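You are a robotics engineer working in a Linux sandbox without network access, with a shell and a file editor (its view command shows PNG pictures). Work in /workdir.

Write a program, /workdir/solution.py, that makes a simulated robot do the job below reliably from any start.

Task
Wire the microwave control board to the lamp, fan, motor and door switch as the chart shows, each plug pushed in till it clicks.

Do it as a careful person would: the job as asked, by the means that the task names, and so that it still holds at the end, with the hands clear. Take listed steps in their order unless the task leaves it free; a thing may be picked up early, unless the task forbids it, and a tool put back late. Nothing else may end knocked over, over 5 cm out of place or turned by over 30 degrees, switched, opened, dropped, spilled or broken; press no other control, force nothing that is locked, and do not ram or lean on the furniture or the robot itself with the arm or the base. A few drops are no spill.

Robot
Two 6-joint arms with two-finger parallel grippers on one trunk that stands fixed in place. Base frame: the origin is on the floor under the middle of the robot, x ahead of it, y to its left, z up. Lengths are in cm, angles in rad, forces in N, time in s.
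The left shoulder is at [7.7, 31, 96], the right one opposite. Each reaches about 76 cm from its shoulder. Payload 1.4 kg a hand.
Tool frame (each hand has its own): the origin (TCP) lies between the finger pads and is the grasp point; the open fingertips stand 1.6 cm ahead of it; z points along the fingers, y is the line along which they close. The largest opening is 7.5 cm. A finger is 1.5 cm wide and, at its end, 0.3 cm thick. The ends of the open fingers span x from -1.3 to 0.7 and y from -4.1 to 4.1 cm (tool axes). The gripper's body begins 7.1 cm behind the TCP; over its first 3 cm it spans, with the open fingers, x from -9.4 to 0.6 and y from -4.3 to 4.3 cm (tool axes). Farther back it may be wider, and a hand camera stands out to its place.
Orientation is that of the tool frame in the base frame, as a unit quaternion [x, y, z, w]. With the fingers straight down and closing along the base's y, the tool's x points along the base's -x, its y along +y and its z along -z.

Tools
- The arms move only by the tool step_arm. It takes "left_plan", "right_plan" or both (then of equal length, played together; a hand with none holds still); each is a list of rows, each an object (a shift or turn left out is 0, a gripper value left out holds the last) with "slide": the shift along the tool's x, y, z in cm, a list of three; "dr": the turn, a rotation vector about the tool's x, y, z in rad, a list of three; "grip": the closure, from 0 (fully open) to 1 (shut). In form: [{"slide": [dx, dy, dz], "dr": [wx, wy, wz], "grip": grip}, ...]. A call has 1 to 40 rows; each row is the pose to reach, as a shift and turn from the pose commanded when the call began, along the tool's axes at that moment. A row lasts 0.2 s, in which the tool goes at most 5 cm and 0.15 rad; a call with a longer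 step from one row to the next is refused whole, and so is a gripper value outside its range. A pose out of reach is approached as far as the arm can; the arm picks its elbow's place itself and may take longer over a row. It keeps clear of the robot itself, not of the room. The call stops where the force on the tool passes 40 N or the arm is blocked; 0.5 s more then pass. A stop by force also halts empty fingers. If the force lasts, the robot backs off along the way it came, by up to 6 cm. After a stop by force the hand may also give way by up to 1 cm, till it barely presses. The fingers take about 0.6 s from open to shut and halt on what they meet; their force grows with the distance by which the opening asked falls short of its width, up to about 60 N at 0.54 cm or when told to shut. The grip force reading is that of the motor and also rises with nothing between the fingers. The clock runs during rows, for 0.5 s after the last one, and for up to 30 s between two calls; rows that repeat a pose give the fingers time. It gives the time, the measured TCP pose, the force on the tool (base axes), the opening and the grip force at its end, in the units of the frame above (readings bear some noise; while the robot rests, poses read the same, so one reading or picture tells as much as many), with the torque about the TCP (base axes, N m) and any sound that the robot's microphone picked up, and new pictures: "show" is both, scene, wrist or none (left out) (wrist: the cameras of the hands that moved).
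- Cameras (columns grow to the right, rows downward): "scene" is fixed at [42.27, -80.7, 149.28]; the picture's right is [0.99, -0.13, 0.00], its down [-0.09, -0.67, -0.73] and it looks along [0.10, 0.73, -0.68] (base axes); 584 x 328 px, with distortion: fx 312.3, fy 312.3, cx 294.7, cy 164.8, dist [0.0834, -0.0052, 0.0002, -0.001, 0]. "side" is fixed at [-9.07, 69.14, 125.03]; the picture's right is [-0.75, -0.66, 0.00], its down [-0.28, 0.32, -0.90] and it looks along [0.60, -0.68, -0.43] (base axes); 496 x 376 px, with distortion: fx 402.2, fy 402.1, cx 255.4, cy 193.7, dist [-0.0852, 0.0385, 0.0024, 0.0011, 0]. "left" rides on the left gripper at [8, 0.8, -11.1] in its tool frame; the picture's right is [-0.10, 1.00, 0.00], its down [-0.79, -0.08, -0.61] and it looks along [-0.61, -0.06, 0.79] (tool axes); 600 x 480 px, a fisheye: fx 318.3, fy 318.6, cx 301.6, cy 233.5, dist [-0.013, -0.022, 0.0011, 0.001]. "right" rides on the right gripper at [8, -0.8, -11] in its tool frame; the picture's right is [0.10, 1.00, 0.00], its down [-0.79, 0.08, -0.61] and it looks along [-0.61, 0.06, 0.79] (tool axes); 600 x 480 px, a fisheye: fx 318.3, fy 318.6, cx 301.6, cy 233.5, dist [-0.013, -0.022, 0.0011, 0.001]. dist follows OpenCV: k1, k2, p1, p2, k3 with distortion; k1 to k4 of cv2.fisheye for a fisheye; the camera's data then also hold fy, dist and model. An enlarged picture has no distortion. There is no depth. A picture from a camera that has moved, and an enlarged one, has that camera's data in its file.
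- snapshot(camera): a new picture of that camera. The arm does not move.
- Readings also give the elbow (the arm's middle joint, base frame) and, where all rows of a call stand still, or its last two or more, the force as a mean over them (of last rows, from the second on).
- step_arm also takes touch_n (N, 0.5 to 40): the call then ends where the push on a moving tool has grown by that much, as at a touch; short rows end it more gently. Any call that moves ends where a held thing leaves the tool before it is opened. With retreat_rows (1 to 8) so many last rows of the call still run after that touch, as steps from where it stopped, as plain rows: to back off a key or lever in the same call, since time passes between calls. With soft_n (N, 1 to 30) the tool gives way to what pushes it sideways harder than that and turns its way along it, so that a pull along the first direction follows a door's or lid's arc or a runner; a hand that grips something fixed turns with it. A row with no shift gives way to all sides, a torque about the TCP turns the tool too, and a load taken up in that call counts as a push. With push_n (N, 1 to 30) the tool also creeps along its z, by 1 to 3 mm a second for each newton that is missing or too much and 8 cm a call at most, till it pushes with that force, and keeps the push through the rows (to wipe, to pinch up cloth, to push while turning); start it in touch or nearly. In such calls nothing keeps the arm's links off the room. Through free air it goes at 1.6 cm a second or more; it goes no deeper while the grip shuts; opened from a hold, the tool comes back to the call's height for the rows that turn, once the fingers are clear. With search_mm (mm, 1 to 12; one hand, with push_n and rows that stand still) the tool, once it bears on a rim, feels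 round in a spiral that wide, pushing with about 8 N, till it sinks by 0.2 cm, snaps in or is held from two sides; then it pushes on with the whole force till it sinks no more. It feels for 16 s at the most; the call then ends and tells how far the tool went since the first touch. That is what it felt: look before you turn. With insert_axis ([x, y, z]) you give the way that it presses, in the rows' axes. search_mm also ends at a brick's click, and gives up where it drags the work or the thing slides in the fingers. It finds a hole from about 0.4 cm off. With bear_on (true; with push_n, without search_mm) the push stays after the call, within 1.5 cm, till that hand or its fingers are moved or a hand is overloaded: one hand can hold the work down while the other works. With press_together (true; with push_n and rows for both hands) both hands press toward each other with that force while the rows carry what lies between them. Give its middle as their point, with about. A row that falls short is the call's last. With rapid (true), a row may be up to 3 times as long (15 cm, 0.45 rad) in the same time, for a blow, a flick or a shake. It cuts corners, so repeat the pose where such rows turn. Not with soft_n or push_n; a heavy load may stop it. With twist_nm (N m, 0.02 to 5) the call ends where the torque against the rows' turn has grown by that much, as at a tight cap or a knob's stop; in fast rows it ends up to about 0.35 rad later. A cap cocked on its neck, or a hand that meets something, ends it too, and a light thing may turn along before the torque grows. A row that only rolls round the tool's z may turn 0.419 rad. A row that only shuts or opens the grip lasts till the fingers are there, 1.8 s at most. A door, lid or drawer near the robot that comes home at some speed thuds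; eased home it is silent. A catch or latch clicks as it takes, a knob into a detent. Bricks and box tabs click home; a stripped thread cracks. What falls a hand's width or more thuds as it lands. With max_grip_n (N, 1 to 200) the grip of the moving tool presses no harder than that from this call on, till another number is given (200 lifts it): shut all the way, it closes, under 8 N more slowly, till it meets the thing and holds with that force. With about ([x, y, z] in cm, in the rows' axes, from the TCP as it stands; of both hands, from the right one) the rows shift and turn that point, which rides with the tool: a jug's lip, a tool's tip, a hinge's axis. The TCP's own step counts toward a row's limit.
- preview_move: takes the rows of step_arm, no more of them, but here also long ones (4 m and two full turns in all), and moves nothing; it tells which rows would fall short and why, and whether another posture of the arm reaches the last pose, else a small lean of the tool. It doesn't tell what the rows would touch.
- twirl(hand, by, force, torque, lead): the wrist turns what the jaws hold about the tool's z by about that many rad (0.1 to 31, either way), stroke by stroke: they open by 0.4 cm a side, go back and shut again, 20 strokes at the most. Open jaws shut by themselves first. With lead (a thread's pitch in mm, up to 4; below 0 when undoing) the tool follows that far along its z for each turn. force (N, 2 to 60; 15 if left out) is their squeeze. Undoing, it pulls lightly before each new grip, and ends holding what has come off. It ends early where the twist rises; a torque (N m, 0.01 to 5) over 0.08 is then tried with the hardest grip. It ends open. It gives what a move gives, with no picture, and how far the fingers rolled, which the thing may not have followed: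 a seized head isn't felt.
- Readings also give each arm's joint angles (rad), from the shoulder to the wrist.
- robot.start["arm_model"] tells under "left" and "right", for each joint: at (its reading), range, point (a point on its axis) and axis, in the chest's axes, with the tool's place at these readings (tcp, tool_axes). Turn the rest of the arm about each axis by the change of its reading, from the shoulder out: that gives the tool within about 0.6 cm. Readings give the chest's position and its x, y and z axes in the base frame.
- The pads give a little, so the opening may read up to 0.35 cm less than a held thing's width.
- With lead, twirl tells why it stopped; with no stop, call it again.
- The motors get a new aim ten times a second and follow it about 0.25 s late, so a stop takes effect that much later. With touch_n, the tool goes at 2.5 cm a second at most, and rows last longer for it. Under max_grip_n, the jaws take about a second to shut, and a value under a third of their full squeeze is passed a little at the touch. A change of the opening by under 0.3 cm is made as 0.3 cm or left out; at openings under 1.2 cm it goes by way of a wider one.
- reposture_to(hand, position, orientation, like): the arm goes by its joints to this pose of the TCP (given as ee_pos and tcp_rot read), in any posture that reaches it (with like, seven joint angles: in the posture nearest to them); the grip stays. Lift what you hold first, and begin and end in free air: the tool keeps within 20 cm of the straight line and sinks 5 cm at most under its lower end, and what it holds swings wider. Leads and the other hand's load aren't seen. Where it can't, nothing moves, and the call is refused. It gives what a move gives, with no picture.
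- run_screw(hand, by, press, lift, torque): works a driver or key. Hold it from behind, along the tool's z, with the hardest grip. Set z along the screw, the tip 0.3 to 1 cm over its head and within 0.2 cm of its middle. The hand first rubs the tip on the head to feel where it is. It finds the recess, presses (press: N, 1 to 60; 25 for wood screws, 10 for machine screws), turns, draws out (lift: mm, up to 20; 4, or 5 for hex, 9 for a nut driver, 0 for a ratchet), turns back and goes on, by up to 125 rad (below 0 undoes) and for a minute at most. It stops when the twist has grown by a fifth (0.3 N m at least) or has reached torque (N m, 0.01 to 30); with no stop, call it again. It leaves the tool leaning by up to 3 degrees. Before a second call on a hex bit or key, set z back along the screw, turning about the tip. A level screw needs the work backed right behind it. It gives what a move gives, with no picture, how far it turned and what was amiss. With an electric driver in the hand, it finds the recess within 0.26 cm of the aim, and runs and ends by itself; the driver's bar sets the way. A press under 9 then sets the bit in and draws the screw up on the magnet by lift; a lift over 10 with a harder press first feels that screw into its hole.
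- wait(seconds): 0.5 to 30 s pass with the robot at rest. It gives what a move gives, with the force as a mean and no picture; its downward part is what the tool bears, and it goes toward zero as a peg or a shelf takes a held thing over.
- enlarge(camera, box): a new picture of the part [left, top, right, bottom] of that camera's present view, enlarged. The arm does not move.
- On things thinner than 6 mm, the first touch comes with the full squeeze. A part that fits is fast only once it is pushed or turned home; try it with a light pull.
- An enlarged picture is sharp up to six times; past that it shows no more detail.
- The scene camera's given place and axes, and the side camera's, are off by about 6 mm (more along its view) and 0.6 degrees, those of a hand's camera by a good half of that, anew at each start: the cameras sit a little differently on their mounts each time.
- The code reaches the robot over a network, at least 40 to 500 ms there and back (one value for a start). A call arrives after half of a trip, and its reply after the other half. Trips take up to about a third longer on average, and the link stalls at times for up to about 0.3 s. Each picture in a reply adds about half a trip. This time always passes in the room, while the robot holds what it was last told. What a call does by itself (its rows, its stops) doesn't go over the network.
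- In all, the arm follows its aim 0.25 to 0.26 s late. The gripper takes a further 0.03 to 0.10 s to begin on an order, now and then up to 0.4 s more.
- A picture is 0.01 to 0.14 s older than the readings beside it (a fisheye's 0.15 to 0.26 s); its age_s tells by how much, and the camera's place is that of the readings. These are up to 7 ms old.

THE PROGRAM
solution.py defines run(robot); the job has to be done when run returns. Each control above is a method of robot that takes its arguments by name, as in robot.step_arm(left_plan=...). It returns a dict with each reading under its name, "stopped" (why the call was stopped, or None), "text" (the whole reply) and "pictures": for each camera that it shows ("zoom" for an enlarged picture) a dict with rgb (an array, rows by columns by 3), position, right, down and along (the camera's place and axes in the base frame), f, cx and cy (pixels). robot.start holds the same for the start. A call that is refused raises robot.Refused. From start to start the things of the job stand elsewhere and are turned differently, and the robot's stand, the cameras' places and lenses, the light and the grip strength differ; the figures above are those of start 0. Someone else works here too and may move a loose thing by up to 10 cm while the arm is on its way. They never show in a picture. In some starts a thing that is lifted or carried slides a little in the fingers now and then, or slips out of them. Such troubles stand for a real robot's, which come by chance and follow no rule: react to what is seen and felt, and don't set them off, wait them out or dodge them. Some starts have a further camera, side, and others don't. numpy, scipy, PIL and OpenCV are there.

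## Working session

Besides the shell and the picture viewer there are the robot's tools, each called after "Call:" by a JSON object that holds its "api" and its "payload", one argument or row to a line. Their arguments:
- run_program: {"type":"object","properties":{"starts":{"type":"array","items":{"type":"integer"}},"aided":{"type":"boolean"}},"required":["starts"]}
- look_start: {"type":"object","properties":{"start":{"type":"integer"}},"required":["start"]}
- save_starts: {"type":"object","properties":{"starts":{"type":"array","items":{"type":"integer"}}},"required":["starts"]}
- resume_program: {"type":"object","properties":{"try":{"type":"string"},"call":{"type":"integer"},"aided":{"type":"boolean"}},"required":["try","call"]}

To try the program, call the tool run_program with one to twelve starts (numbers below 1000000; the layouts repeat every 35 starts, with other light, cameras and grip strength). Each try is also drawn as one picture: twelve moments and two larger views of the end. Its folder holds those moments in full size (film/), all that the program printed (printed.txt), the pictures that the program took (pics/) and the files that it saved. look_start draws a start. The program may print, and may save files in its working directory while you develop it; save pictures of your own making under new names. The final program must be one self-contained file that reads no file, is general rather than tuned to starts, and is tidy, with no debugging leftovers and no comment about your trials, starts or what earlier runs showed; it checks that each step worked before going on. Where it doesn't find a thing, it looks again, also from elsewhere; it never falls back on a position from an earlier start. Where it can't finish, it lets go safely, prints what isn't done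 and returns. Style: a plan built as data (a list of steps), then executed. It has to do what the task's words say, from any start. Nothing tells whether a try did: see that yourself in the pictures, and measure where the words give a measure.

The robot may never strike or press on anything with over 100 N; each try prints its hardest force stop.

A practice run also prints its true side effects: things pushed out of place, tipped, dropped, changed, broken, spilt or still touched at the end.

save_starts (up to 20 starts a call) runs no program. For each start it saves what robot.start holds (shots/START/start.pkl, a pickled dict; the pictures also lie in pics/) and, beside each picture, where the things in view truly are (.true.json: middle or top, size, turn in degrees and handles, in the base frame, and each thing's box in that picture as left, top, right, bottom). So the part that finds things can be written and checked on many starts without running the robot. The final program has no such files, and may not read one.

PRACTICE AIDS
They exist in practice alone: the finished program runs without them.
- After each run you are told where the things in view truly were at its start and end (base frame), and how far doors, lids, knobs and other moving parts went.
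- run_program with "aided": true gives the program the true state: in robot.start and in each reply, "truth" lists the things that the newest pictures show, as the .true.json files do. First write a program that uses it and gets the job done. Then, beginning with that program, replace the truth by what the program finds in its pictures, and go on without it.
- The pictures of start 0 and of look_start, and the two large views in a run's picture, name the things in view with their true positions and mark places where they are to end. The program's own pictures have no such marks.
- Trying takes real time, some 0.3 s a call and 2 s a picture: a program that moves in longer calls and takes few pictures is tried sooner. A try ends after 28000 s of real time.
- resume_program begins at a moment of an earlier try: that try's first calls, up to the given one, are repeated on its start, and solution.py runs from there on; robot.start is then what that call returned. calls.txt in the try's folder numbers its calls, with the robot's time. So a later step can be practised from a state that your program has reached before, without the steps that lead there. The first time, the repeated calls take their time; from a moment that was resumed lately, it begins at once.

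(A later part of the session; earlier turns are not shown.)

```bash
cd /workdir && sed -n 1,400p src/c_job.py
```

```text
# ---------------------------------------------------------------- looking

LYING = TABLE + 0.655                              # height of the middle of a plug on the bench
HOME = 0.75                                        # how deep a plug's nose goes into its socket


def around(plug, margin=0.0):
    """The corners of a box round a plug."""
    return apply(plug, block((-2.9 - margin, 2.3 + margin), both(1.5 + margin), both(1)))


class Bench:
    """What the hand at work has seen of the rig and the harnesses."""

    def __init__(self, robot):
        self.hands = {side: Hand(robot, side) for side in ("left", "right")}
        self.hand = None                           # the hand at work
        self.rig = None
        self.colour = None                         # of the harness being worked on
        self.held = None                           # the pose of its plug in the tool frame
        self.filled = {}                           # the colour of the plug that stands in each socket
        self.spots, self.leads = {}, {}            # by colour: where loose plugs lie, and points along the lead

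    def mouth(self, socket):
        """The pose of a plug whose nose just touches that socket."""
        return self.rig @ shift(FACE - TIP, SOCKETS[socket], HOLE)

    def hidden(self, X):
        """Which points in the camera's frame lie behind the gripper, the held plug or one in a socket."""
        plugs = [inv(self.hand.camera) @ self.mouth(socket) @ shift(HOME) for socket in self.filled]
        plugs += [] if self.held is None else [inv(self.hand.mount) @ self.held]
        return np.any([self.hand.hidden(X), *(PLUG_HULL.covers(T, X) for T in plugs)], axis=0)

    def in_the_open(self, places):
        """Which places are on the bench, with nothing known between them and the camera."""
        back = inv(self.hand.camera)
        X = apply(back, places)
        return ((places[:, 0] > 26) & (places[:, 0] < 82) & (np.abs(places[:, 1]) < 66)
                & ~self.hidden(X) & ~RIG.covers(back @ self.rig, X))

    def see_rig(self):
        """Take a picture and find the rig in it afresh. Tells whether it was seen."""
        hand, T, merit = self.hand, None, 0.0
        view = hand.look()
        if self.rig is not None:
            T = best_pose(RIG, view, [inv(hand.camera) @ self.rig], 0.08, self.hidden)[0]
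            T, merit = fit([(RIG, view)], T, (2, 2, 2, 0.1, 0.1, 0.1), self.hidden, reaches=(7, 5, 4, 3, 2))
        first = merit #D
        found = find_rig(view, hand.camera, self.hidden) if merit < 0.5 else (T, merit)
        if found[1] > merit + 0.08:
            T, merit = found
        unmoved = merit and self.rig is not None and norm(untwist(inv(self.rig) @ hand.camera @ T) * WEIGHTS) < 3
        if merit < (0.33 if unmoved else 0.45) or (hand.camera @ T)[2, 2] < 0.98:
            log('  no rig', round(first, 2), round(merit, 2)) #D
            return False
        self.rig = hand.learn(T, TABLE)
        log('  rig', flat(self.rig), round(first, 2), round(merit, 2), np.degrees(hand.tilt[:2]), round(hand.rise, 2)) #D
        return True

    def places_of(self, view, colour):
        """Where on the bench the pixels of that colour lie. In a wide picture a lead is thin, and so pale."""
        v, u = np.nonzero(view.mask(colour, 0.5 if view.lens is None else 0.27))
        return on_plane(self.hand.camera, view.ray(np.c_[u, v][::1 + len(u) // 8000]), TABLE + 0.2)

    def see_bench(self):
        """Take a picture and find the rig, the loose plugs and the leads in it."""
        self.see_rig()
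        for colour in COLOURS:
            spots = np.reshape(thick_spots(self.hand.view, self.hand.camera, colour, LYING), (-1, 3))
            places = thinned(self.places_of(self.hand.view, colour), 0.5)
            self.spots[colour], self.leads[colour] = spots[self.in_the_open(spots)], places[self.in_the_open(places)]

    def loose_lead(self, colour):
        """The points of a harness that are seen to hang together with its loose plugs."""
        return self.leads[colour][trace(self.leads[colour], self.spots[colour][:2]) < LEAD]

    def pinned(self, colour):
        """Whether the lead of a loose harness is lost from sight at the rig, and so runs under it."""
        back, lead, plugs = inv(self.hand.camera), self.loose_lead(colour), self.spots[colour][:2]
        if len(plugs) == 2 and gap(plugs[1], lead[trace(lead, plugs[:1]) < 1.3 * LEAD]) < 1:
            return False
        steps = 0.7 * np.r_[np.eye(3)[:2], -np.eye(3)[:2]]
        return any(RIG.covers(back @ self.rig, apply(back, lead + step)).any() for step in steps)

    def uppermost(self, colours):
        """Of two loose harnesses that cross, the upper one; of two that touch, the one whose lead lies at the
        other's plug. None if all lie apart."""
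        leads = {colour: self.loose_lead(colour) for colour in colours}
        for a, b in combinations(colours, 2):
            at_plug = {a: gap(leads[a], self.spots[b][:2]), b: gap(leads[b], self.spots[a][:2])}
            if gap(leads[a], leads[b]) < 0.8 or min(at_plug.values()) < 2.2:
                spans = cdist(leads[a], leads[b]).min(axis=1)
                view = self.hand.zoom(leads[a][spans < spans.min() + 3])
                fine = {colour: thinned(self.places_of(view, colour), 0.12) for colour in (a, b)}
                under = {a: passes_under(fine[a], fine[b]), b: passes_under(fine[b], fine[a])}
                log('  entangled', under, at_plug) #D
                return min((a, b), key=lambda colour: (under[colour], at_plug[colour]))
        return None

    def stretches_from(self, ends):
        """Poses along the harness's lead that head for the nearest of these ends, with how far along the lead each
        lies from it and how much room the other leads and the rest of this one leave there."""
        lead, stretches = self.leads[self.colour], []
        along = trace(lead, ends)
        for T in thin_stretches(self.places_of(self.hand.view, self.colour)):
            if gap(T[:3, 3], lead[along < LEAD]) < 0.5:
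                behind, here, ahead = along[cdist(apply(T, np.outer((-1, 0, 1), (1, 0, 0))), lead).argmin(axis=1)]
                room = gap(T[:3, 3], np.r_[self.other_leads(), lead[np.abs(along - here) > 4]])
                stretches.append((T @ turn(z=np.pi * (ahead > behind)), here, room))
        return stretches

    def other_leads(self):
        """Points on the bench where the other harnesses lie, or over which they hang from their sockets."""
        return np.concatenate([self.tails() * (1, 1, 0) + (0, 0, TABLE),
                               *(points for colour, points in self.leads.items() if colour != self.colour)])

    def tails(self):
        """Points along the plugs that are in and the start of their leads."""
        return np.reshape([apply(self.mouth(socket), (-x, 0, -x * x / 40)) for socket in self.filled for x in range(7)], (-1, 3))

    def crowding(self, plug):
        """Whether something lies where the fingers would close on a plug, and whether another lead runs over it."""
        back, points = inv(self.hand.camera), np.concatenate(list(self.leads.values()))
        x, y, _ = apply(inv(upright(plug)), points[~PLUG_HULL.covers(back @ plug, apply(back, points))]).T
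        beside = (np.abs(x + 0.4) < 1.6) & (np.abs(np.abs(y) - 1.6) < 0.6)
        x, y, _ = apply(inv(upright(plug)), self.other_leads()).T
        return beside.sum() > 2, ((np.abs(x - 0.3) < 2) & (np.abs(y) < 0.5)).sum() > 1

    def see_plugs(self):
        """The poses of the harness's plugs that lie on the bench in the newest picture."""
        hand, plugs = self.hand, []
        for spot in self.spots[self.colour][:4]:
            view = hand.zoom(around(level(*spot)))
            T, merit = find_plug(view, hand.camera, self.colour, spot, hand.hidden)
            log('  spot', spot, round(merit, 2), show(hand.camera @ T) if merit else '') #D
            if merit > 0.5:
                plug = pose((hand.camera @ T)[:3, :3], on_plane(hand.camera, unit(T[:3, 3]), LYING))
                if all(apart(plug, other) > 1.2 for other in plugs):
                    plugs.append(plug)
            if len(plugs) == 2 - list(self.filled.values()).count(self.colour):
                break
        return plugs

    def see_plug(self, view, plug, sway, spread):
        """Fit a plug near that pose in an enlarged picture. Gives its pose in the camera and the fit's merit."""
        hand, model = self.hand, PLUGS[self.colour]
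        T = best_pose(model, view, [inv(hand.camera) @ plug], sway, hand.hidden, 8)[0]
        return fit([(model, view)], T, spread, hand.hidden)

    def see_held(self, view):
        """Find how the plug lies in the fingers: as before, unless the picture clearly shows otherwise."""
        hand = self.hand
        T, merit = fit([(PLUGS[self.colour], view)], inv(hand.mount) @ self.held, [0.02] * 3 + [0.001] * 3, hand.hidden,
                       reaches=(3, 2))
        guesses = [self.held @ shift(-0.85) @ turn(y=slope) @ shift(0.85) for slope in (0, 0.2, -0.2, 0.4, -0.4)]
        moved = max((self.see_plug(view, hand.pose @ guess, 0.04, (0.3, 0.3, 0.3, 0.02, 0.05, 0.02))
                     for guess in guesses[:1 if merit > 0.7 else 5]), key=lambda item: item[1])
        self.merit = f'{merit:.2f}/{moved[1]:.2f}' #D
        if moved[1] > merit + 0.12:
            T, merit = moved
        if merit < 0.6: dbg(view, [(PLUGS[self.colour], T)], 'plug', hand.hidden) #D
        if merit < 0.42 or hand.width < 1.0:
            raise Trouble("the plug is not well between the fingers")
        self.held = hand.mount @ T

    def zoom_socket(self, socket, plug):
        return self.hand.zoom(np.r_[around(plug), apply(self.mouth(socket), [[3, -2, 1], [3, 2, 1]])])

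    def refine_rig(self, view):
        """Fit the rig to the newest wide picture and to an enlarged one together."""
        hand = self.hand
        T, merit = fit([(RIG, hand.view), (RIG_CLOSE, view)], inv(hand.camera) @ self.rig, (2, 2, 2, 0.1, 0.1, 0.1),
                       self.hidden, reaches=(3, 2, 2))
        self.rig = hand.learn(T, TABLE)
        self.rig_merit = merit #D

    def nose(self, socket):
        """The held plug's nose against the middle of that socket's front: depth, aside and up, then its turn."""
        return untwist(shift(-TIP) @ inv(self.mouth(socket)) @ self.hand.pose @ self.held @ shift(TIP))

    def see_nose(self, socket, known=None):
        """See the held plug and the socket in one enlarged picture. Their range comes from a wide picture as well,
        or from knowing that one coordinate of the nose is zero: x when it touches, z when it is in the hole."""
        hand = self.hand
        if known is None and not self.see_rig():
            raise Trouble("the rig is out of sight")
        view = self.zoom_socket(socket, hand.pose @ self.held)
        self.see_held(view)
        if known is None:
            self.refine_rig(view)
            free, merit = self.nose(socket), self.rig_merit #D
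        else:
            T = best_pose(RIG_CLOSE, view, [inv(hand.camera) @ self.rig], 0.04, self.hidden, 6)[0]
            T, merit = fit([(RIG_CLOSE, view)], T, (0.3, 0.3, 0.3, 0.002, 0.002, 0.002), self.hidden)
            if merit < 0.4:
                return self.see_nose(socket)
            self.rig = hand.learn(T, TABLE)
            free = self.nose(socket) #D
            ray = np.array([TIP, 0, 0]) - (inv(self.mouth(socket)) @ hand.camera)[:3, 3]
            self.rig = hand.learn(T @ shift(*ray * self.nose(socket)[known] / ray[known]), TABLE, 0)
        dbg(view, [(RIG_CLOSE, inv(hand.camera) @ self.rig), (PLUGS[self.colour], inv(hand.mount) @ self.held)], 'sock', self.hidden) #D
        log('  nose', known, show(twist(self.nose(socket))), round(free[0], 2), round(merit, 2), self.merit, 'held', show(hold(self.pitch) @ self.held)[[0, 2, 4]], truth(self, socket)) #D
        return self.nose(socket)

    def see_socket(self, socket):
        """How deep a plug of the harness stands in that socket: None if there is none, nan if it can't be told."""
        hand, plug = self.hand, self.mouth(socket) @ shift(HOME - 0.2)
        view = self.zoom_socket(socket, plug)
        body = np.stack(np.meshgrid(np.arange(-1.2, 0.5, 0.2), (-0.4, 0, 0.4), 0.6), axis=-1).reshape(-1, 3)
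        painted = sample(view.mask(self.colour), view.project(apply(inv(hand.camera) @ plug, body))[None]).mean()
        if painted < 0.4:
            log('  socket', socket, 'empty', round(painted, 2), truth(self, socket)) #D
            return None
        self.refine_rig(view)
        plug = self.mouth(socket) @ shift(HOME - 0.2)
        T, merit = self.see_plug(view, plug, 0.03, (0.3, 0.3, 0.3, 0.01, 0.01, 0.01))
        depth, aside, _ = apply(inv(self.mouth(socket)), on_plane(hand.camera, unit(T[:3, 3]), TABLE + HOLE))
        dbg(view, [(RIG_CLOSE, inv(hand.camera) @ self.rig), (PLUGS[self.colour], T)], 'seat', self.hidden) #D
        log('  socket', socket, round(depth, 2), round(aside, 2), 'painted', round(painted, 2), 'merit', round(merit, 2), round(self.rig_merit, 2), truth(self, socket)) #D
        return depth if merit > 0.35 and abs(aside) < 0.3 and depth < HOME + 0.35 else np.nan


# ---------------------------------------------------------------- handling

# Places for a hand on its own side, as (x, y, z, yaw, pitch).
PARK = (28, 45, 97, 0, 0)
RIG_LOOKOUTS = ((40, 12, 93, 0, 0.45), (42, 4, 98, 0, 0.35), (38, 20, 97, -0.3, 0.4), (36, 8, 90, 0, 0.5))
OVERVIEW = (37, 34, 105, 0, 0.28)
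LOOKOUTS = ((44, 34, 97, 0, 0.35), (36, 24, 95, 0, 0), (50, 44, 95, 0.1, 0.5), (38, 4, 95, 0, 0.1),
            (52, 24, 95, -0.1, 0.3), (36, 48, 95, 0, 0))

PITCHES = (0.44, 0.52, 0.6, 0.68)                  # forward tilts of the fingers, the best first
LOW, HIGH = TABLE + 2.8, TABLE + 6.3               # a plug is carried over loose plugs, or over those that are in
GAPE = 3.2                                         # the opening with which the fingers come down round a plug
FLAT = 1.3                                         # the opening reads more on a plug's width, less on its height
PULSES = (25, 28, 31, 31, 34, 34, 37, 40)          # N


def hold(pitch):
    """The tool's pose in the frame of a plug, with the fingertips on the ribs of its body."""
    return shift(-0.85, 0, -0.3) @ turn(y=-pitch) @ DOWN @ shift(-0.65, 0, -1.6)


def seat(plug):
    """The frame in which to grip a plug: level, or tilted with it as far as the fingers can follow."""
    roll = (np.arctan2(plug[2, 1], plug[2, 2]) + np.pi / 2) % np.pi - np.pi / 2
    roll -= np.pi / 2 * np.sign(roll) * on_side(plug)
    slope = np.clip(-np.arcsin(plug[2, 0]), -0.2, 0.5)
    return upright(plug) @ turn(y=slope * (abs(slope) > 0.1)) @ turn(x=roll * (abs(roll) > 0.1))


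def on_side(plug):
    return abs(plug[2, 1]) > 1.2 * abs(plug[2, 2])


def pinch(pitch):
    """The tool's pose in the frame of a stretch of lead, with the fingertips on the bench."""
    return shift(0.85, 0, 0.1) @ hold(pitch)


def other_side(side):
    return "right" if side == "left" else "left"


def hand_balls(sign):
    """The fingers, the room between them, the gripper's body and the camera as balls (x, y, z, radius) in the tool frame."""
    finger = ((0.25, 0.15, 1.2, 0.4), (0, 0.3, 0, 0.6), (-1, 0.3, 0, 0.5), (-0.3, 0.7, -2.5, 1.1), (-3, 0.7, -2.5, 1),
              (-1, 1.2, -5, 1.7), (-5, 1.2, -5, 1.7), (-1, 1, -9, 2.4), (-7, 1, -9, 2.4))
    return np.array([(x, side * (GAPE / 2 + y), z, r) for side in (-1, 1) for x, y, z, r in finger]
                    + [(0.25, 0, 1.2, 0.4), (-0.5, 0, -1, 1.2), (-2.5, 0, -2.5, 1.2), (8.8, 0.9 * sign, -12.1, 2.3),
                       (5, 0, -12.1, 1), (0, 0, -15, 4.5), (0, 0, -22, 4.5)])


class Wiring(Bench):
    """The steps of the job."""

    def __init__(self, robot):
        super().__init__(robot)
        self.faults = (Trouble, robot.Refused)
        self.found = {}                            # on which side each harness lay, and how hard it is to get at
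        self.laid = []                             # where the plug in work was put down so far
        self.tried, self.clicked = set(), set()    # the sockets that a plug was set on, and those where it clicked

    def use(self, hand):
        if self.hand not in (None, hand):
            self.park()
        self.hand = hand

    def go(self, x, y, z, yaw, pitch):
        """Take the open hand to a place on its own side, well above the bench."""
        hand = self.hand
        rise = [shift(z=86 - hand.pose[2, 3]) @ hand.pose] if hand.pose[2, 3] < 83 else []
        hand.move(*rise, facing(x, y * hand.sign, z, yaw * hand.sign, pitch), stride=4.0, width=OPEN, free=True)

    def park(self):
        self.go(*PARK)

    def prepare(self, side):
        """Calibrate a hand's camera on its fingertips and its readings on the rig."""
        self.use(self.hands[side])
        for y in (14, 24, 6):
            self.go(34, y, 85, 0, 0)
            self.hand.look()
            if self.hand.calibrate():
                break
        self.seek_rig()

    def seek_rig(self):
        for lookout in RIG_LOOKOUTS:
            self.go(*lookout)
            if self.see_rig():
                return
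        raise Trouble(f"the {self.hand.side} hand doesn't find the rig")

    def overlook(self, side):
        self.use(self.hands[side])
        if self.rig is None:
            self.seek_rig()
        self.go(*OVERVIEW)
        self.see_bench()

    def separate(self, side):
        """Lift the harnesses on that side apart where they cross or touch, and note where they lie."""
        for tries in range(4):
            self.overlook(side)
            here = [colour for colour in COLOURS if (self.spots[colour][:1, 1] * self.hand.sign > 0).any()]
            for colour in here:
                x, y, _ = apply(inv(self.rig), self.spots[colour][:2]).mean(axis=0)
                self.found[colour] = (side, np.hypot(x - FACE, abs(y) - 24) + 50 * self.pinned(colour))
            log('  found', self.found) #D
            self.colour = self.uppermost(here)
            if self.colour is None or tries == 3:
                return
            self.attempt(self.hoist)

    def free(self, colour, side):
        """Draw a harness out from under the rig, if it lies there."""
        self.colour = colour
        for _ in range(5):
            self.overlook(side)
            if not self.pinned(colour):
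                return
            self.attempt(self.tow)

    # -------- choosing

    def suits(self, hand, tool, own=None):
        """Whether the hand reaches this pose and there keeps off the rig and the plugs, but for those by its own."""
        balls = hand_balls(hand.sign)
        centres, radii = apply(tool, balls[:, :3]), balls[:, 3]
        plugs = [spot for spots in self.spots.values() for spot in spots if own is None or norm(spot - own[:3, 3]) > 4]
        room = cdist(np.r_[self.tails(), np.reshape(plugs, (-1, 3))], centres) - radii
        return (room > 0.7).all() and (RIG.distance(apply(inv(self.rig), centres)) > radii + 0.4).all() and hand.reaches(tool)

    def servers(self, socket):
        """The hands and pitches with which a plug can be put into that socket, the best first."""
        hands = sorted(self.hands.values(), key=lambda hand: -hand.sign * self.mouth(socket)[1, 3])
        servers = [(hand, pitch) for pitch in PITCHES for hand in hands
                   if hand.reaches(self.mouth(socket) @ shift(1) @ hold(pitch))]
        if not servers:
            raise Trouble("the socket is out of reach")
        return servers

    def ways_on(self, plugs, socket):
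        """The ways to go on, as (cost, step, plug, hand, pitch): plug it in, move it first (by its upper half, where
        the fingers would catch more) or draw it by its lead."""
        ways, servers = [], self.servers(socket)
        for plug in plugs:
            far, (crowded, covered) = apart(plug, self.mouth(socket)) / 200, self.crowding(plug)
            if crowded or covered: log('  crowded', flat(plug), covered) #D
            ways.append((2.4 + far, "drag", plug, None, None))
            for hand, pitch in product(self.hands.values(), PITCHES):
                if self.suits(hand, seat(plug) @ hold(pitch), plug):
                    cost = pitch + far + 1.5 * covered - hand.sign * plug[1, 3] / 1000
                    ways.append((cost + 1 + 0.2 * crowded, "lift" if crowded else "move", plug, hand, pitch))
                    if not on_side(plug) and not crowded and (hand, pitch) in servers:
                        ways.append((cost, "insert", plug, hand, pitch))
        return ways

    def pinch_for(self, ends, wanted):
        """Choose where to pinch the lead, about that far along it from its ends, clear of other leads and in the
        camera's view. Gives the hand, the stretch, the tool's pose in its frame and how far along it lies."""
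        options = [(abs(along - wanted) + 8 * abs(yaw) + 3 * back + 8 * pitch - 4 * min(room, 2.2) - 0.2 * abs(stretch[1, 3])
                    - min(gap(stretch[:3, 3], self.tails()), 8), stretch, turn(z=yaw + np.pi * back) @ pinch(pitch), along)
                   for stretch, along, room in self.stretches_from(ends) if 3 < along < wanted + 9 and room > 1.3
                   for yaw in np.arange(-0.9, 1, 0.3) for back in (0, 1) for pitch in (0.15, 0.3, *PITCHES)]
        for _, stretch, grasp, along in sorted(options, key=lambda option: option[0]):
            hand = self.hands["left" if stretch[1, 3] > 0 else "right"]
            back = inv(shift(z=1.2) @ stretch @ grasp @ hand.mount)
            sight = apply(back @ stretch, block(both(1), both(1.5), both(0)))
            if not RIG.covers(back @ self.rig, sight).any() and self.suits(hand, stretch @ grasp):
                return hand, stretch, grasp, along
        raise Trouble("the lead is out of reach")

    def free_place(self, plug, socket, tail, landings):
        """A clear place on the bench for the plug, with room for that much lead behind it, from which it can be put
        into the socket; and the tool's poses there, by one of the landings (lists of poses against the place).
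        A place where it lay before is shunned, since the lead may tip it over there again."""
```

```bash
cd /workdir && sed -n 401,800p src/c_job.py; cat src/d_plan.py
```

```text
        others, servers = self.other_leads(), self.servers(socket)
        anchors = [self.mouth(k) for k, colour in self.filled.items() if colour == self.colour]
        options = []
        for x, y, yaw in product(np.arange(36, 62, 2.0), np.arange(-50, 51, 2.0), (0, -0.35, 0.35, -0.8, 0.8, -1.3, 1.3)):
            place = level(x, y, LYING, heading(self.rig) + yaw)
            line = apply(place, np.outer(np.linspace(2, -tail, 6), (1, 0, 0)))
            if line[-1, 0] > 33 and all(apart(place, a) < 25 for a in anchors) and RIG.distance(apply(inv(self.rig), line)).min() > 3.5:
                again = sum(max(0, 6 - apart(place, old) - 6 * abs(heading(place) - heading(old))) for old in self.laid)
                cost = (1.3 * apart(place, plug) + apart(place, self.mouth(socket)) + 12 * abs(yaw) + 3 * again
                        + 60 / (0.5 + min(gap(line[:4], others), 7)))
                options += [(cost + 15 * i, place, landing) for i, landing in enumerate(landings)]
        for _, place, landing in sorted(options, key=lambda option: option[0]):
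            if (all(self.suits(self.hand, place @ tool, plug) for tool in landing[::-1])
                    and any(self.suits(hand, place @ shift(1.5) @ hold(pitch), plug) for hand, pitch in servers[:3])):
                self.laid.append(place)
                return place, [place @ tool for tool in landing]
        raise Trouble("there is no free place for the plug")

    def clear_place(self, stretch, grasp, span):
        """Where to put a pinched stretch down so that the harness, trailing that far behind it, lies clear of the
        rig and of the other leads; and the direction in which it trails."""
        others, plugs, options = self.other_leads(), self.spots[self.colour][:2].mean(axis=0), []
        for x, y in product(np.arange(35, 64, 2.0), np.arange(-56, 57, 2.0)):
            place = level(x, y, stretch[2, 3], heading(stretch))
            behind = (plugs - place[:3, 3]) * (1, 1, 0)
            if norm(behind) > span - 1:
                line = place[:3, 3] + np.outer(np.linspace(0, span + 1, 12), unit(behind))
                way = np.linspace(place[:3, 3], plugs, 20)
                room = min(gap(line, others), RIG.distance(apply(inv(self.rig), way)).min() + 1, 6)
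                options.append((apart(place, stretch) + 8 * np.arctan2(behind[1], behind[0]) ** 2 - 7 * room, place, unit(behind)))
        for _, place, behind in sorted(options, key=lambda option: option[0]):
            if self.suits(self.hand, place @ grasp):
                return place, behind
        raise Trouble("there is no free place for the harness")

    # -------- moving plugs

    def survey(self, side):
        """Look for the harness's loose plugs from one place after another, first where one was last put down.
        If none is found, end where most of its lead shows."""
        tour, seen = [(name, lookout) for name in (side, other_side(side)) for lookout in LOOKOUTS], []
        if self.laid:
            x, y, _ = self.laid[-1][:3, 3]
            tour.insert(0, (self.hand.side, (min(x - 6, 46), max(y * self.hand.sign, 2), 93, 0, 0.15)))
        for name, lookout in tour:
            self.use(self.hands[name])
            self.go(*lookout)
            self.see_bench()
            plugs = self.see_plugs()
            if plugs:
                return plugs
            seen.append(len(self.leads[self.colour]))
        name, lookout = tour[np.argmax(seen)]
        self.use(self.hands[name])
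        self.go(*lookout)
        self.see_bench()
        return []

    def pick(self, plug, pitch, shallow=False):
        """Come down on a plug by sight and close the fingers on it; if shallow, on its upper half only."""
        hand, frame, grasp = self.hand, seat(plug), shift(z=0.35 * shallow) @ hold(pitch)
        self.pitch = pitch #D
        hand.move(frame @ shift(z=9) @ grasp, width=GAPE - 0.7 * (shallow or abs(frame[2, 1]) > 0.3), free=True)
        for up, sway in ((4, 0.1), (1.2, 0.05), (0, 0.04), (0, 0.04), (0, 0.04)):
            hand.settle(frame @ shift(z=up) @ grasp, 0.3 if up else 0.12)
            view = hand.zoom(around(plug, 0.2 + 0.4 * up))
            T, merit = self.see_plug(view, plug, sway, (1, 1, 1, 0.05, 0.05, 0.1))
            for spot in thick_spots(view, hand.camera, self.colour, plug[2, 3]) if merit < 0.6 else ():
                if norm(spot - plug[:3, 3]) < 3.5:
                    found = find_plug(view, hand.camera, self.colour, spot, hand.hidden, heading(plug) + np.array([-0.2, 0, 0.2]))
                    T, merit = max((T, merit), found, key=lambda item: item[1])
            if merit < 0.7: dbg(view, [(PLUGS[self.colour], T)], 'plug', hand.hidden) #D
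            if merit < 0.45:
                raise Trouble("the plug isn't where it was")
            hand.learn(T, plug[2, 3], 0)
            plug = hand.camera @ T
            swing = norm(rotvec(frame[:3, :3].T @ seat(plug)[:3, :3]))
            frame = seat(plug) if swing < 0.6 else upright(plug) @ inv(upright(frame)) @ frame
            miss = grasp @ inv(hand.pose) @ frame
            log('  down', up, flat(plug), tilt(plug), 'miss', show(miss), round(merit, 2), hand.nudges) #D
            if not up and (np.abs(miss[:3, 3]) < (0.25, 0.4, 0.17)).all():
                break
        if norm(miss[:3, 3]) > 0.8:
            raise Trouble("the hand doesn't get down to the plug")
        hand.grip(0)
        slope = np.arcsin(frame[:3, 2] @ plug[:3, 0])
        self.held = inv(grasp) @ shift(miss[0, 3], 0, miss[2, 3]) @ turn(y=rotvec(miss[:3, :3])[1] - slope * (abs(slope) > 0.1))
        log('  gripped', hand.width) #D
        if not 1.0 < hand.width < 1.65:
            raise Trouble("the fingers didn't close on the plug")

    def way_round(self, start, end):
        """Poses on the bench that lead from the start closely round the rig's corners to the end."""
        ends = apply(inv(self.rig), [start[:3, 3], end[:3, 3]])[:, :2]
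        out = 26.5 * np.sign(max(ends[:, 1], key=abs))
        front, back = (FACE - 4, out), (9, out)

        def cost(corners):
            points = np.array([ends[0], *corners, ends[1]])
            x, y = np.linspace(points[:-1], points[1:], 30).T
            inside = np.min([x - front[0], back[0] - x, abs(out) - np.abs(y)], axis=0).clip(0)
            return norm(np.diff(points, axis=0), axis=1) @ (1 + 20 * inside.mean(axis=1))

        corners = [self.rig @ shift(*corner) for corner in min([(), (front,), (back,), (back, front)], key=cost)]
        return [level(*T[:2, 3], LYING, heading(T)) for T in (start, *corners, end)]

    def carry(self, goal):
        """Take the held plug round the rig to over a pose. It goes low, which keeps the harness flat, unless there
        are plugs to pass. With its other end in, it goes high, so that the lead sweeps nothing along."""
        hand = self.hand
        start, *way = self.way_round(hand.pose @ self.held, goal)
        ends = sorted(apply(inv(self.rig), [start[:3, 3], goal[:3, 3]])[:, 1])
        second = self.colour in self.filled.values()
        height = HIGH if second or any(ends[0] - 5 < SOCKETS[k] < ends[1] + 5 for k in self.filled) else LOW
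        rising = blend(start, way[0], 0.3 if second or len(way) == 1 else 0.6)
        stops = [(start, LOW), *((T, height + 4 * second) for T in (rising, *way)), (goal, max(height, goal[2, 3] + 0.8))]
        hand.move(*(shift(z=z - T[2, 3]) @ T @ inv(self.held) for T, z in stops))

    def let_go(self):
        hand = self.hand
        hand.play([hand.q] * 2)
        hand.grip(2.6)
        self.held = None
        hand.move(hand.pose @ shift(z=-2), shift(z=4) @ hand.pose @ shift(z=-2), stride=1.5)

    def lay(self, socket):
        """Put the held plug down at a better place. One that lay on its side is first rolled right over in the air,
        the way it leaned, so that the twist that stays in its lead helps it to fall flat."""
        hand, plug = self.hand, self.hand.pose @ self.held
        sense = np.sign(plug[2, 1]) if abs(plug[2, 1]) > 0.1 else (-1) ** len(self.laid)
        stages = [[(2.5, 0), (0.1, 0)]]
        if hand.width < FLAT:
            stages = [[(6, 0.3 * s), (6, 1.52 * s), (4, 1.08 * s), (0.8, 1.08 * s)] for s in (sense, -sense)]
        landings = [[shift(z=z) @ turn(x=roll) @ inv(self.held) for z, roll in stage] for stage in stages]
        place, (*way, down) = self.free_place(plug, socket, 3, landings)
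        log('  lay', flat(place), tilt(down @ self.held)[0]) #D
        self.carry(place)
        hand.move(*way)
        hand.settle(down, 0.25)
        self.let_go()

    def pinch_lead(self, stretch, grasp):
        """Come down on a stretch of the lead by sight and close the fingers on it. Gives where it was."""
        hand = self.hand
        hand.move(shift(z=9) @ stretch @ grasp, width=2.4, free=True)
        for up in (3.5, 1.2):
            hand.settle(shift(z=up) @ stretch @ grasp, 0.25)
            seen = [T for T in thin_stretches(self.places_of(hand.zoom(around(stretch, 1)), self.colour))
                    if apart(T, stretch) < 2.5 and abs(T[:3, 0] @ stretch[:3, 0]) > 0.7]
            if not seen:
                raise Trouble("the lead isn't where it was")
            nearest = min(seen, key=lambda T: apart(T, stretch))
            stretch = level(*(nearest @ shift((inv(nearest) @ stretch)[0, 3]))[:3, 3], heading(stretch))
            log('  lead', up, flat(stretch)) #D
        for up in (0.1, -0.35, -0.75, -1.1):
            hand.move(shift(z=up) @ stretch @ grasp, stride=0.7)
            if hand.force[2] > 6:
                break
        hand.grip(0)
        log('  pinched', up, hand.width, show(inv(stretch @ grasp) @ hand.pose)[:3], hand.force); hand.look() #D
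        if hand.width > 0.6:
            raise Trouble("the fingers caught more than the lead")
        return stretch

    def drag(self, plug, socket):
        """Pinch the lead near a plug that can't be picked up, and draw the plug to a better place."""
        hand, stretch, grasp, along = self.pinch_for([plug[:3, 3]], 6)
        self.use(hand)
        goal, _ = self.free_place(plug, socket, along, [[shift(-along) @ grasp]])
        log('  drag', hand.side, flat(stretch), show(grasp @ inv(pinch(0)))[3:], 'to', flat(goal), round(along, 1)) #D
        stretch = self.pinch_lead(stretch, grasp)
        way = [shift(z=2.2) @ T for T in self.way_round(stretch, goal @ shift(4 - along))] + [goal @ shift(-along, 0, 0.4)]
        hand.move(*(T @ grasp for T in way), stride=1.5)
        log('  dragged', hand.width, show(inv(way[-1] @ grasp) @ hand.pose)[:3], hand.force); hand.look() #D
        self.let_go()

    def hoist(self):
        """Pinch the lead far from its plugs, lift it till it hangs free and lay it down where it is clear."""
        plugs = self.spots[self.colour][:2]
        hand, stretch, grasp, along = self.pinch_for(plugs, LEAD / 2)
        self.use(hand)
        goal, behind = self.clear_place(stretch, grasp, max(along, LEAD - along) - 1.3)
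        log('  hoist', self.colour, flat(stretch), show(grasp @ inv(pinch(0)))[3:], 'to', flat(goal), round(along, 1)) #D
        stretch = self.pinch_lead(stretch, grasp)
        inward = 4 * unit((plugs.mean(axis=0) - stretch[:3, 3]) * (1, 1, 0))
        hand.move(shift(z=5) @ stretch @ grasp, stride=1.5)
        for height in range(11, 24, 3):
            top = shift(*inward + (0, 0, height)) @ stretch @ grasp
            hand.move(top, stride=1.5)
            log('  hoisted', height, top[:3, 3] - hand.pose[:3, 3], hand.force) #D
            if top[2, 3] - hand.pose[2, 3] < 0.8:
                break
        hand.look() #D
        way = [shift(*back * behind + (0, 0, up)) @ goal for back, up in ((7, 11), (2.5, 5.5), (0, 0.6))]
        hand.move(*(T @ grasp for T in way), stride=1.5)
        log('  landed', hand.width, show(inv(way[-1] @ grasp) @ hand.pose)[:3], hand.force); hand.look() #D
        self.let_go()

    def tow(self):
        """Pinch a lead that runs under the rig and draw it out lengthwise, far past the rig's end."""
        hand, stretch, grasp, _ = self.pinch_for(self.spots[self.colour][:2], LEAD / 2)
        self.use(hand)
        x, y, z = stretch[:3, 3]
        yaw, way = heading(stretch @ grasp @ DOWN), []
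        for back, out, up, share in ((0, abs(y) + 5, 2.5, 0.2), (0, max(abs(y) + 8, 52), 6, 1), (10, 57, 4, 1), (14, 57, 0.6, 1)):
            swing = share * np.clip(0.5 * hand.sign - yaw, -0.6, 0.6)
            poses = [level(max(x - back - less, 38), out * hand.sign, z + up, heading(stretch) + swing) @ grasp for less in range(16)]
            way.append(next((T for T in poses if hand.reaches(T)), poses[-1]))
        log('  tow', self.colour, flat(stretch), show(grasp @ inv(pinch(0)))[3:], [T[:2, 3].round() for T in way], round(_, 1)) #D
        self.pinch_lead(stretch, grasp)
        hand.move(*way[:2], stride=1.5)
        log('  towed', hand.width, way[1][:3, 3] - hand.pose[:3, 3], hand.force); hand.look() #D
        hand.move(*way[2:], stride=1.5)
        log('  towed', hand.width, way[-1][:3, 3] - hand.pose[:3, 3], hand.force); hand.look() #D
        self.let_go()

    # -------- plugging in

    def press_home(self, socket):
        """Push the plug in by short, ever firmer pulses, keeping it square, till it clicks. Bearing down keeps the
        rig from sliding. Tells whether the nose stands in the hole."""
        hand, clicks, lean = self.hand, self.hand.clicks, np.zeros(3)
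        for forward in PULSES:
            depth, aside, up, *slant = self.nose(socket)
            lean = np.clip(lean - 0.5 * np.array(slant), -0.06, 0.06)
            square = self.mouth(socket) @ shift(TIP + depth) @ turn(*lean) @ shift(-TIP)
            force = forward * self.rig[:3, :3] @ (1, -aside, -0.35 - abs(SOCKETS[socket]) / 70 - up)
            hand.push(hand.nearest(square @ inv(self.held), hand.q), [0.6 * force, force, force, 0.6 * force, 6 * self.rig[:3, 0]])
            log('  pulse', forward, np.degrees(lean).round(1), heard(hand.reply), show(twist(self.nose(socket)))) #D
            if hand.clicks > clicks:
                self.clicked.add(socket)
                return True
            if abs(self.nose(socket)[2]) > 1.2:
                self.see_nose(socket)
                return False
            depth, aside, up = self.see_nose(socket, 2)[:3]
            if not -0.2 < depth < HOME + 0.35 or abs(aside) > 0.25 or abs(up) > 0.4:
                return False
        return True

    def insert(self, socket, pitch):
        """Bring the held plug to the socket, set it on till it is seen to stand in the hole, and push it home."""
        hand, offset = self.hand, np.zeros(2)
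        hand.move(shift(z=2) @ hand.pose)
        self.see_held(hand.zoom(around(hand.pose @ self.held)))
        log('  held', show(hold(pitch) @ self.held), hand.width, self.merit) #D
        self.carry(self.mouth(socket) @ shift(-4.5))
        for short in (1.3, 0.5):
            self.see_nose(socket)
            slid = untwist(hold(pitch) @ self.held)
            if slid[0] < -0.45 or norm(slid[:3]) > 0.8 or abs(slid[4]) > 0.25:
                raise Trouble("the plug has slid in the fingers")
            hand.settle(self.mouth(socket) @ shift(-short) @ inv(self.held), 0.2 * short, self.rig[:3, 0])
        self.see_nose(socket)
        self.tried.add(socket)
        for _ in range(8):
            axis = self.rig[:3, 0]
            hand.settle(self.mouth(socket) @ shift(-0.2, *offset) @ inv(self.held), 0.07, axis)
            log(' peck', offset, hand.nudges, self.nose(socket)[:3]) #D
            hand.push(hand.q, [force * axis for force in (1, 1, 2, 2, 4, 4)])
            miss = self.see_nose(socket, 0)[1:3] - (0, 0.04)
            if norm(miss) < 0.27 and self.press_home(socket):
                return self.let_go()
            hand.push(hand.q, [2 * axis, 0 * axis])
            hand.move(*(self.mouth(socket) @ shift(-0.7, *at) @ inv(self.held) for at in (self.nose(socket)[1:3], offset)), stride=0.5)
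            offset = np.clip(offset - 0.5 * miss, -0.3, 0.3)
        raise Trouble("the plug doesn't find the hole")

    def push_again(self, socket, depth):
        """Take a fresh hold of a plug that stands half in, and push it home."""
        hand, pitch = self.servers(socket)[0]
        if hand is not self.hand:
            self.use(hand)
            depth = self.inspect(socket) or depth
        self.pick(self.mouth(socket) @ shift(depth), pitch)
        try:
            self.see_nose(socket)
            self.press_home(socket)
        finally:
            self.let_go()

    def inspect(self, socket):
        """Look how deep a plug of the harness stands in the socket, if need be from several sides."""
        x, y, _ = self.mouth(socket)[:3, 3]
        if not self.hand.reaches(facing(x - 6, y, 86, 0, 0.3)):
            self.use(self.servers(socket)[0][0])
        self.filled[socket], depth = self.colour, np.nan
        for back, aside, z in ((6, 0, 86), (3, 4, 88), (8, -4, 85), (0, 0, 90)):
            self.go(x - back, y * self.hand.sign + aside, z, 0, 0.3)
            if self.see_rig():
                depth = self.see_socket(socket)
                if depth is None:
                    del self.filled[socket]
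                    self.clicked.discard(socket)
                if depth is None or not np.isnan(depth):
                    return depth
        if socket not in self.clicked:
            raise Trouble("the socket can't be seen well")
        return HOME

    def stray_end(self):
        """Where the lead is last seen on its way to a plug that isn't on the open bench."""
        lead = self.leads[self.colour]
        anchors = [self.mouth(k)[:3, 3] for k, colour in self.filled.items() if colour == self.colour]
        traces = [trace(lead, [start]) for start in anchors or lead[np.argsort(lead[:, 0])][::12]]
        along = max(traces, key=lambda along: (along < LEAD).sum(), default=np.zeros(0))
        if (along < LEAD).sum() < 10:
            raise Trouble("the harness is not in sight")
        return level(*lead[np.where(along < LEAD, along, 0).argmax()])

    def fetch(self, socket, side, failed):
        """Find the harness's loose plugs and take the best way on, shunning those that failed on them before."""
        def cost(way):
            alike = [old for old in failed if old[1] == way[1] and apart(old[2], way[2]) < 1.5]
            return way[0] + sum(0.45 + 0.2 * (old[3:] == way[3:]) for old in alike)

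        plugs = self.survey(side)
        if not plugs:
            return self.drag(self.stray_end(), socket)
        way = min(self.ways_on(plugs, socket), key=cost)
        _, step, plug, hand, pitch = way
        log(' take', step, hand and hand.side, flat(plug), tilt(plug), pitch) #D
        failed.append(way)
        if step == "drag":
            return self.drag(plug, socket)
        self.use(hand)
        self.pick(plug, pitch, step == "lift")
        if step == "insert" and hand.width > FLAT:
            return self.insert(socket, pitch)
        self.lay(socket)

    def put_back(self, socket):
        """Draw a plug that is still held in the air back from the rig and lay it on the bench."""
        hand = self.hand
        if self.held is not None and hand.width > 0.9 and (hand.pose @ self.held)[2, 3] > LYING + 1:
            hand.move(hand.pose @ self.held @ shift(-4) @ inv(self.held), stride=1.5)
            self.lay(socket)

    def drop_off(self):
        """Lower what the hand still holds to the bench, open the fingers and raise them."""
        hand = self.hand
        if hand.width < 1.75 and hand.pose[2, 3] > TABLE + 4 and RIG.distance(apply(inv(self.rig), hand.pose[:3, 3:].T)) > 3:
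            hand.move(shift(z=TABLE + 2.5 - hand.pose[2, 3]) @ hand.pose, stride=1.5)
        if hand.pose[2, 3] < 84 or hand.width < 2:
            self.let_go()

    def attempt(self, step, *arguments, socket=None):
        """Run a step and give its result. If it fails, say so and leave the hand empty and free."""
        try:
            return step(*arguments)
        except self.faults as fault:
            print(f"{self.colour} harness: {fault}")
        for remedy in (lambda: self.put_back(socket), self.drop_off):
            try:
                remedy()
            except self.faults as fault:
                print("while letting go:", fault)
        self.held = None

    def advance(self, socket, side, failed):
        """Do the next thing that the socket needs. Tells whether its plug was seen to be home."""
        depth = self.inspect(socket) if socket in self.tried else None
        if depth is None:
            self.tried.discard(socket)
            self.fetch(socket, side, failed)
        elif depth < HOME - (0.3 if socket in self.clicked else 0.1):
            self.push_again(socket, depth)
        else:
            return True
        return False

    def connect(self, colour, socket, side):
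        """See to it that a plug of that colour is home in that socket."""
        self.colour, self.laid, failed = colour, [], []
        if not any(self.attempt(self.advance, socket, side, failed, socket=socket) for _ in range(16)):
            raise Trouble(f"the {colour} plug is not home in socket {socket + 1} from the left")


# ---------------------------------------------------------------- the plan

# Each harness on the chart, with the socket of its part and its socket on the board.
CHART = dict(yellow=(0, 3), blue=(1, 4), red=(6, 2), green=(7, 5))
SURVEY = [(name, dict(side=side)) for side in ("right", "left") for name in ("prepare", "separate")]


def wiring_plan(job):
    """The steps that wire the board and then go over every socket once more. The side whose hand has the longer
    way goes first, while the bench in front of the rig is free, and on each side the nearer harness."""
    first = "right" if job.rig[1, 3] > 0 else "left"
    found = {colour: job.found.get(colour, ("left" if CHART[colour][0] < 4 else "right", 99)) for colour in CHART}
    order = sorted(CHART, key=lambda colour: (found[colour][0] != first, found[colour][1]))
    steps = []
    for colour in order:
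        harness = dict(colour=colour, side=found[colour][0])
        steps += [("free", harness), *(("connect", dict(harness, socket=socket)) for socket in CHART[colour])]
    connections = [step for step in steps if step[0] == "connect"]
    return steps + sorted(connections, key=lambda step: step[1]["socket"], reverse=first == "left")


def execute(job, steps):
    for name, arguments in steps:
        try:
            getattr(job, name)(**arguments)
        except job.faults as fault:
            print("not done:", fault)


def run(robot):
    job = Wiring(robot)
    execute(job, SURVEY)
    if job.rig is None:
        print("not done: the rig wasn't found, so nothing is wired")
    else:
        execute(job, wiring_plan(job))
    execute(job, [("park", {})])
```

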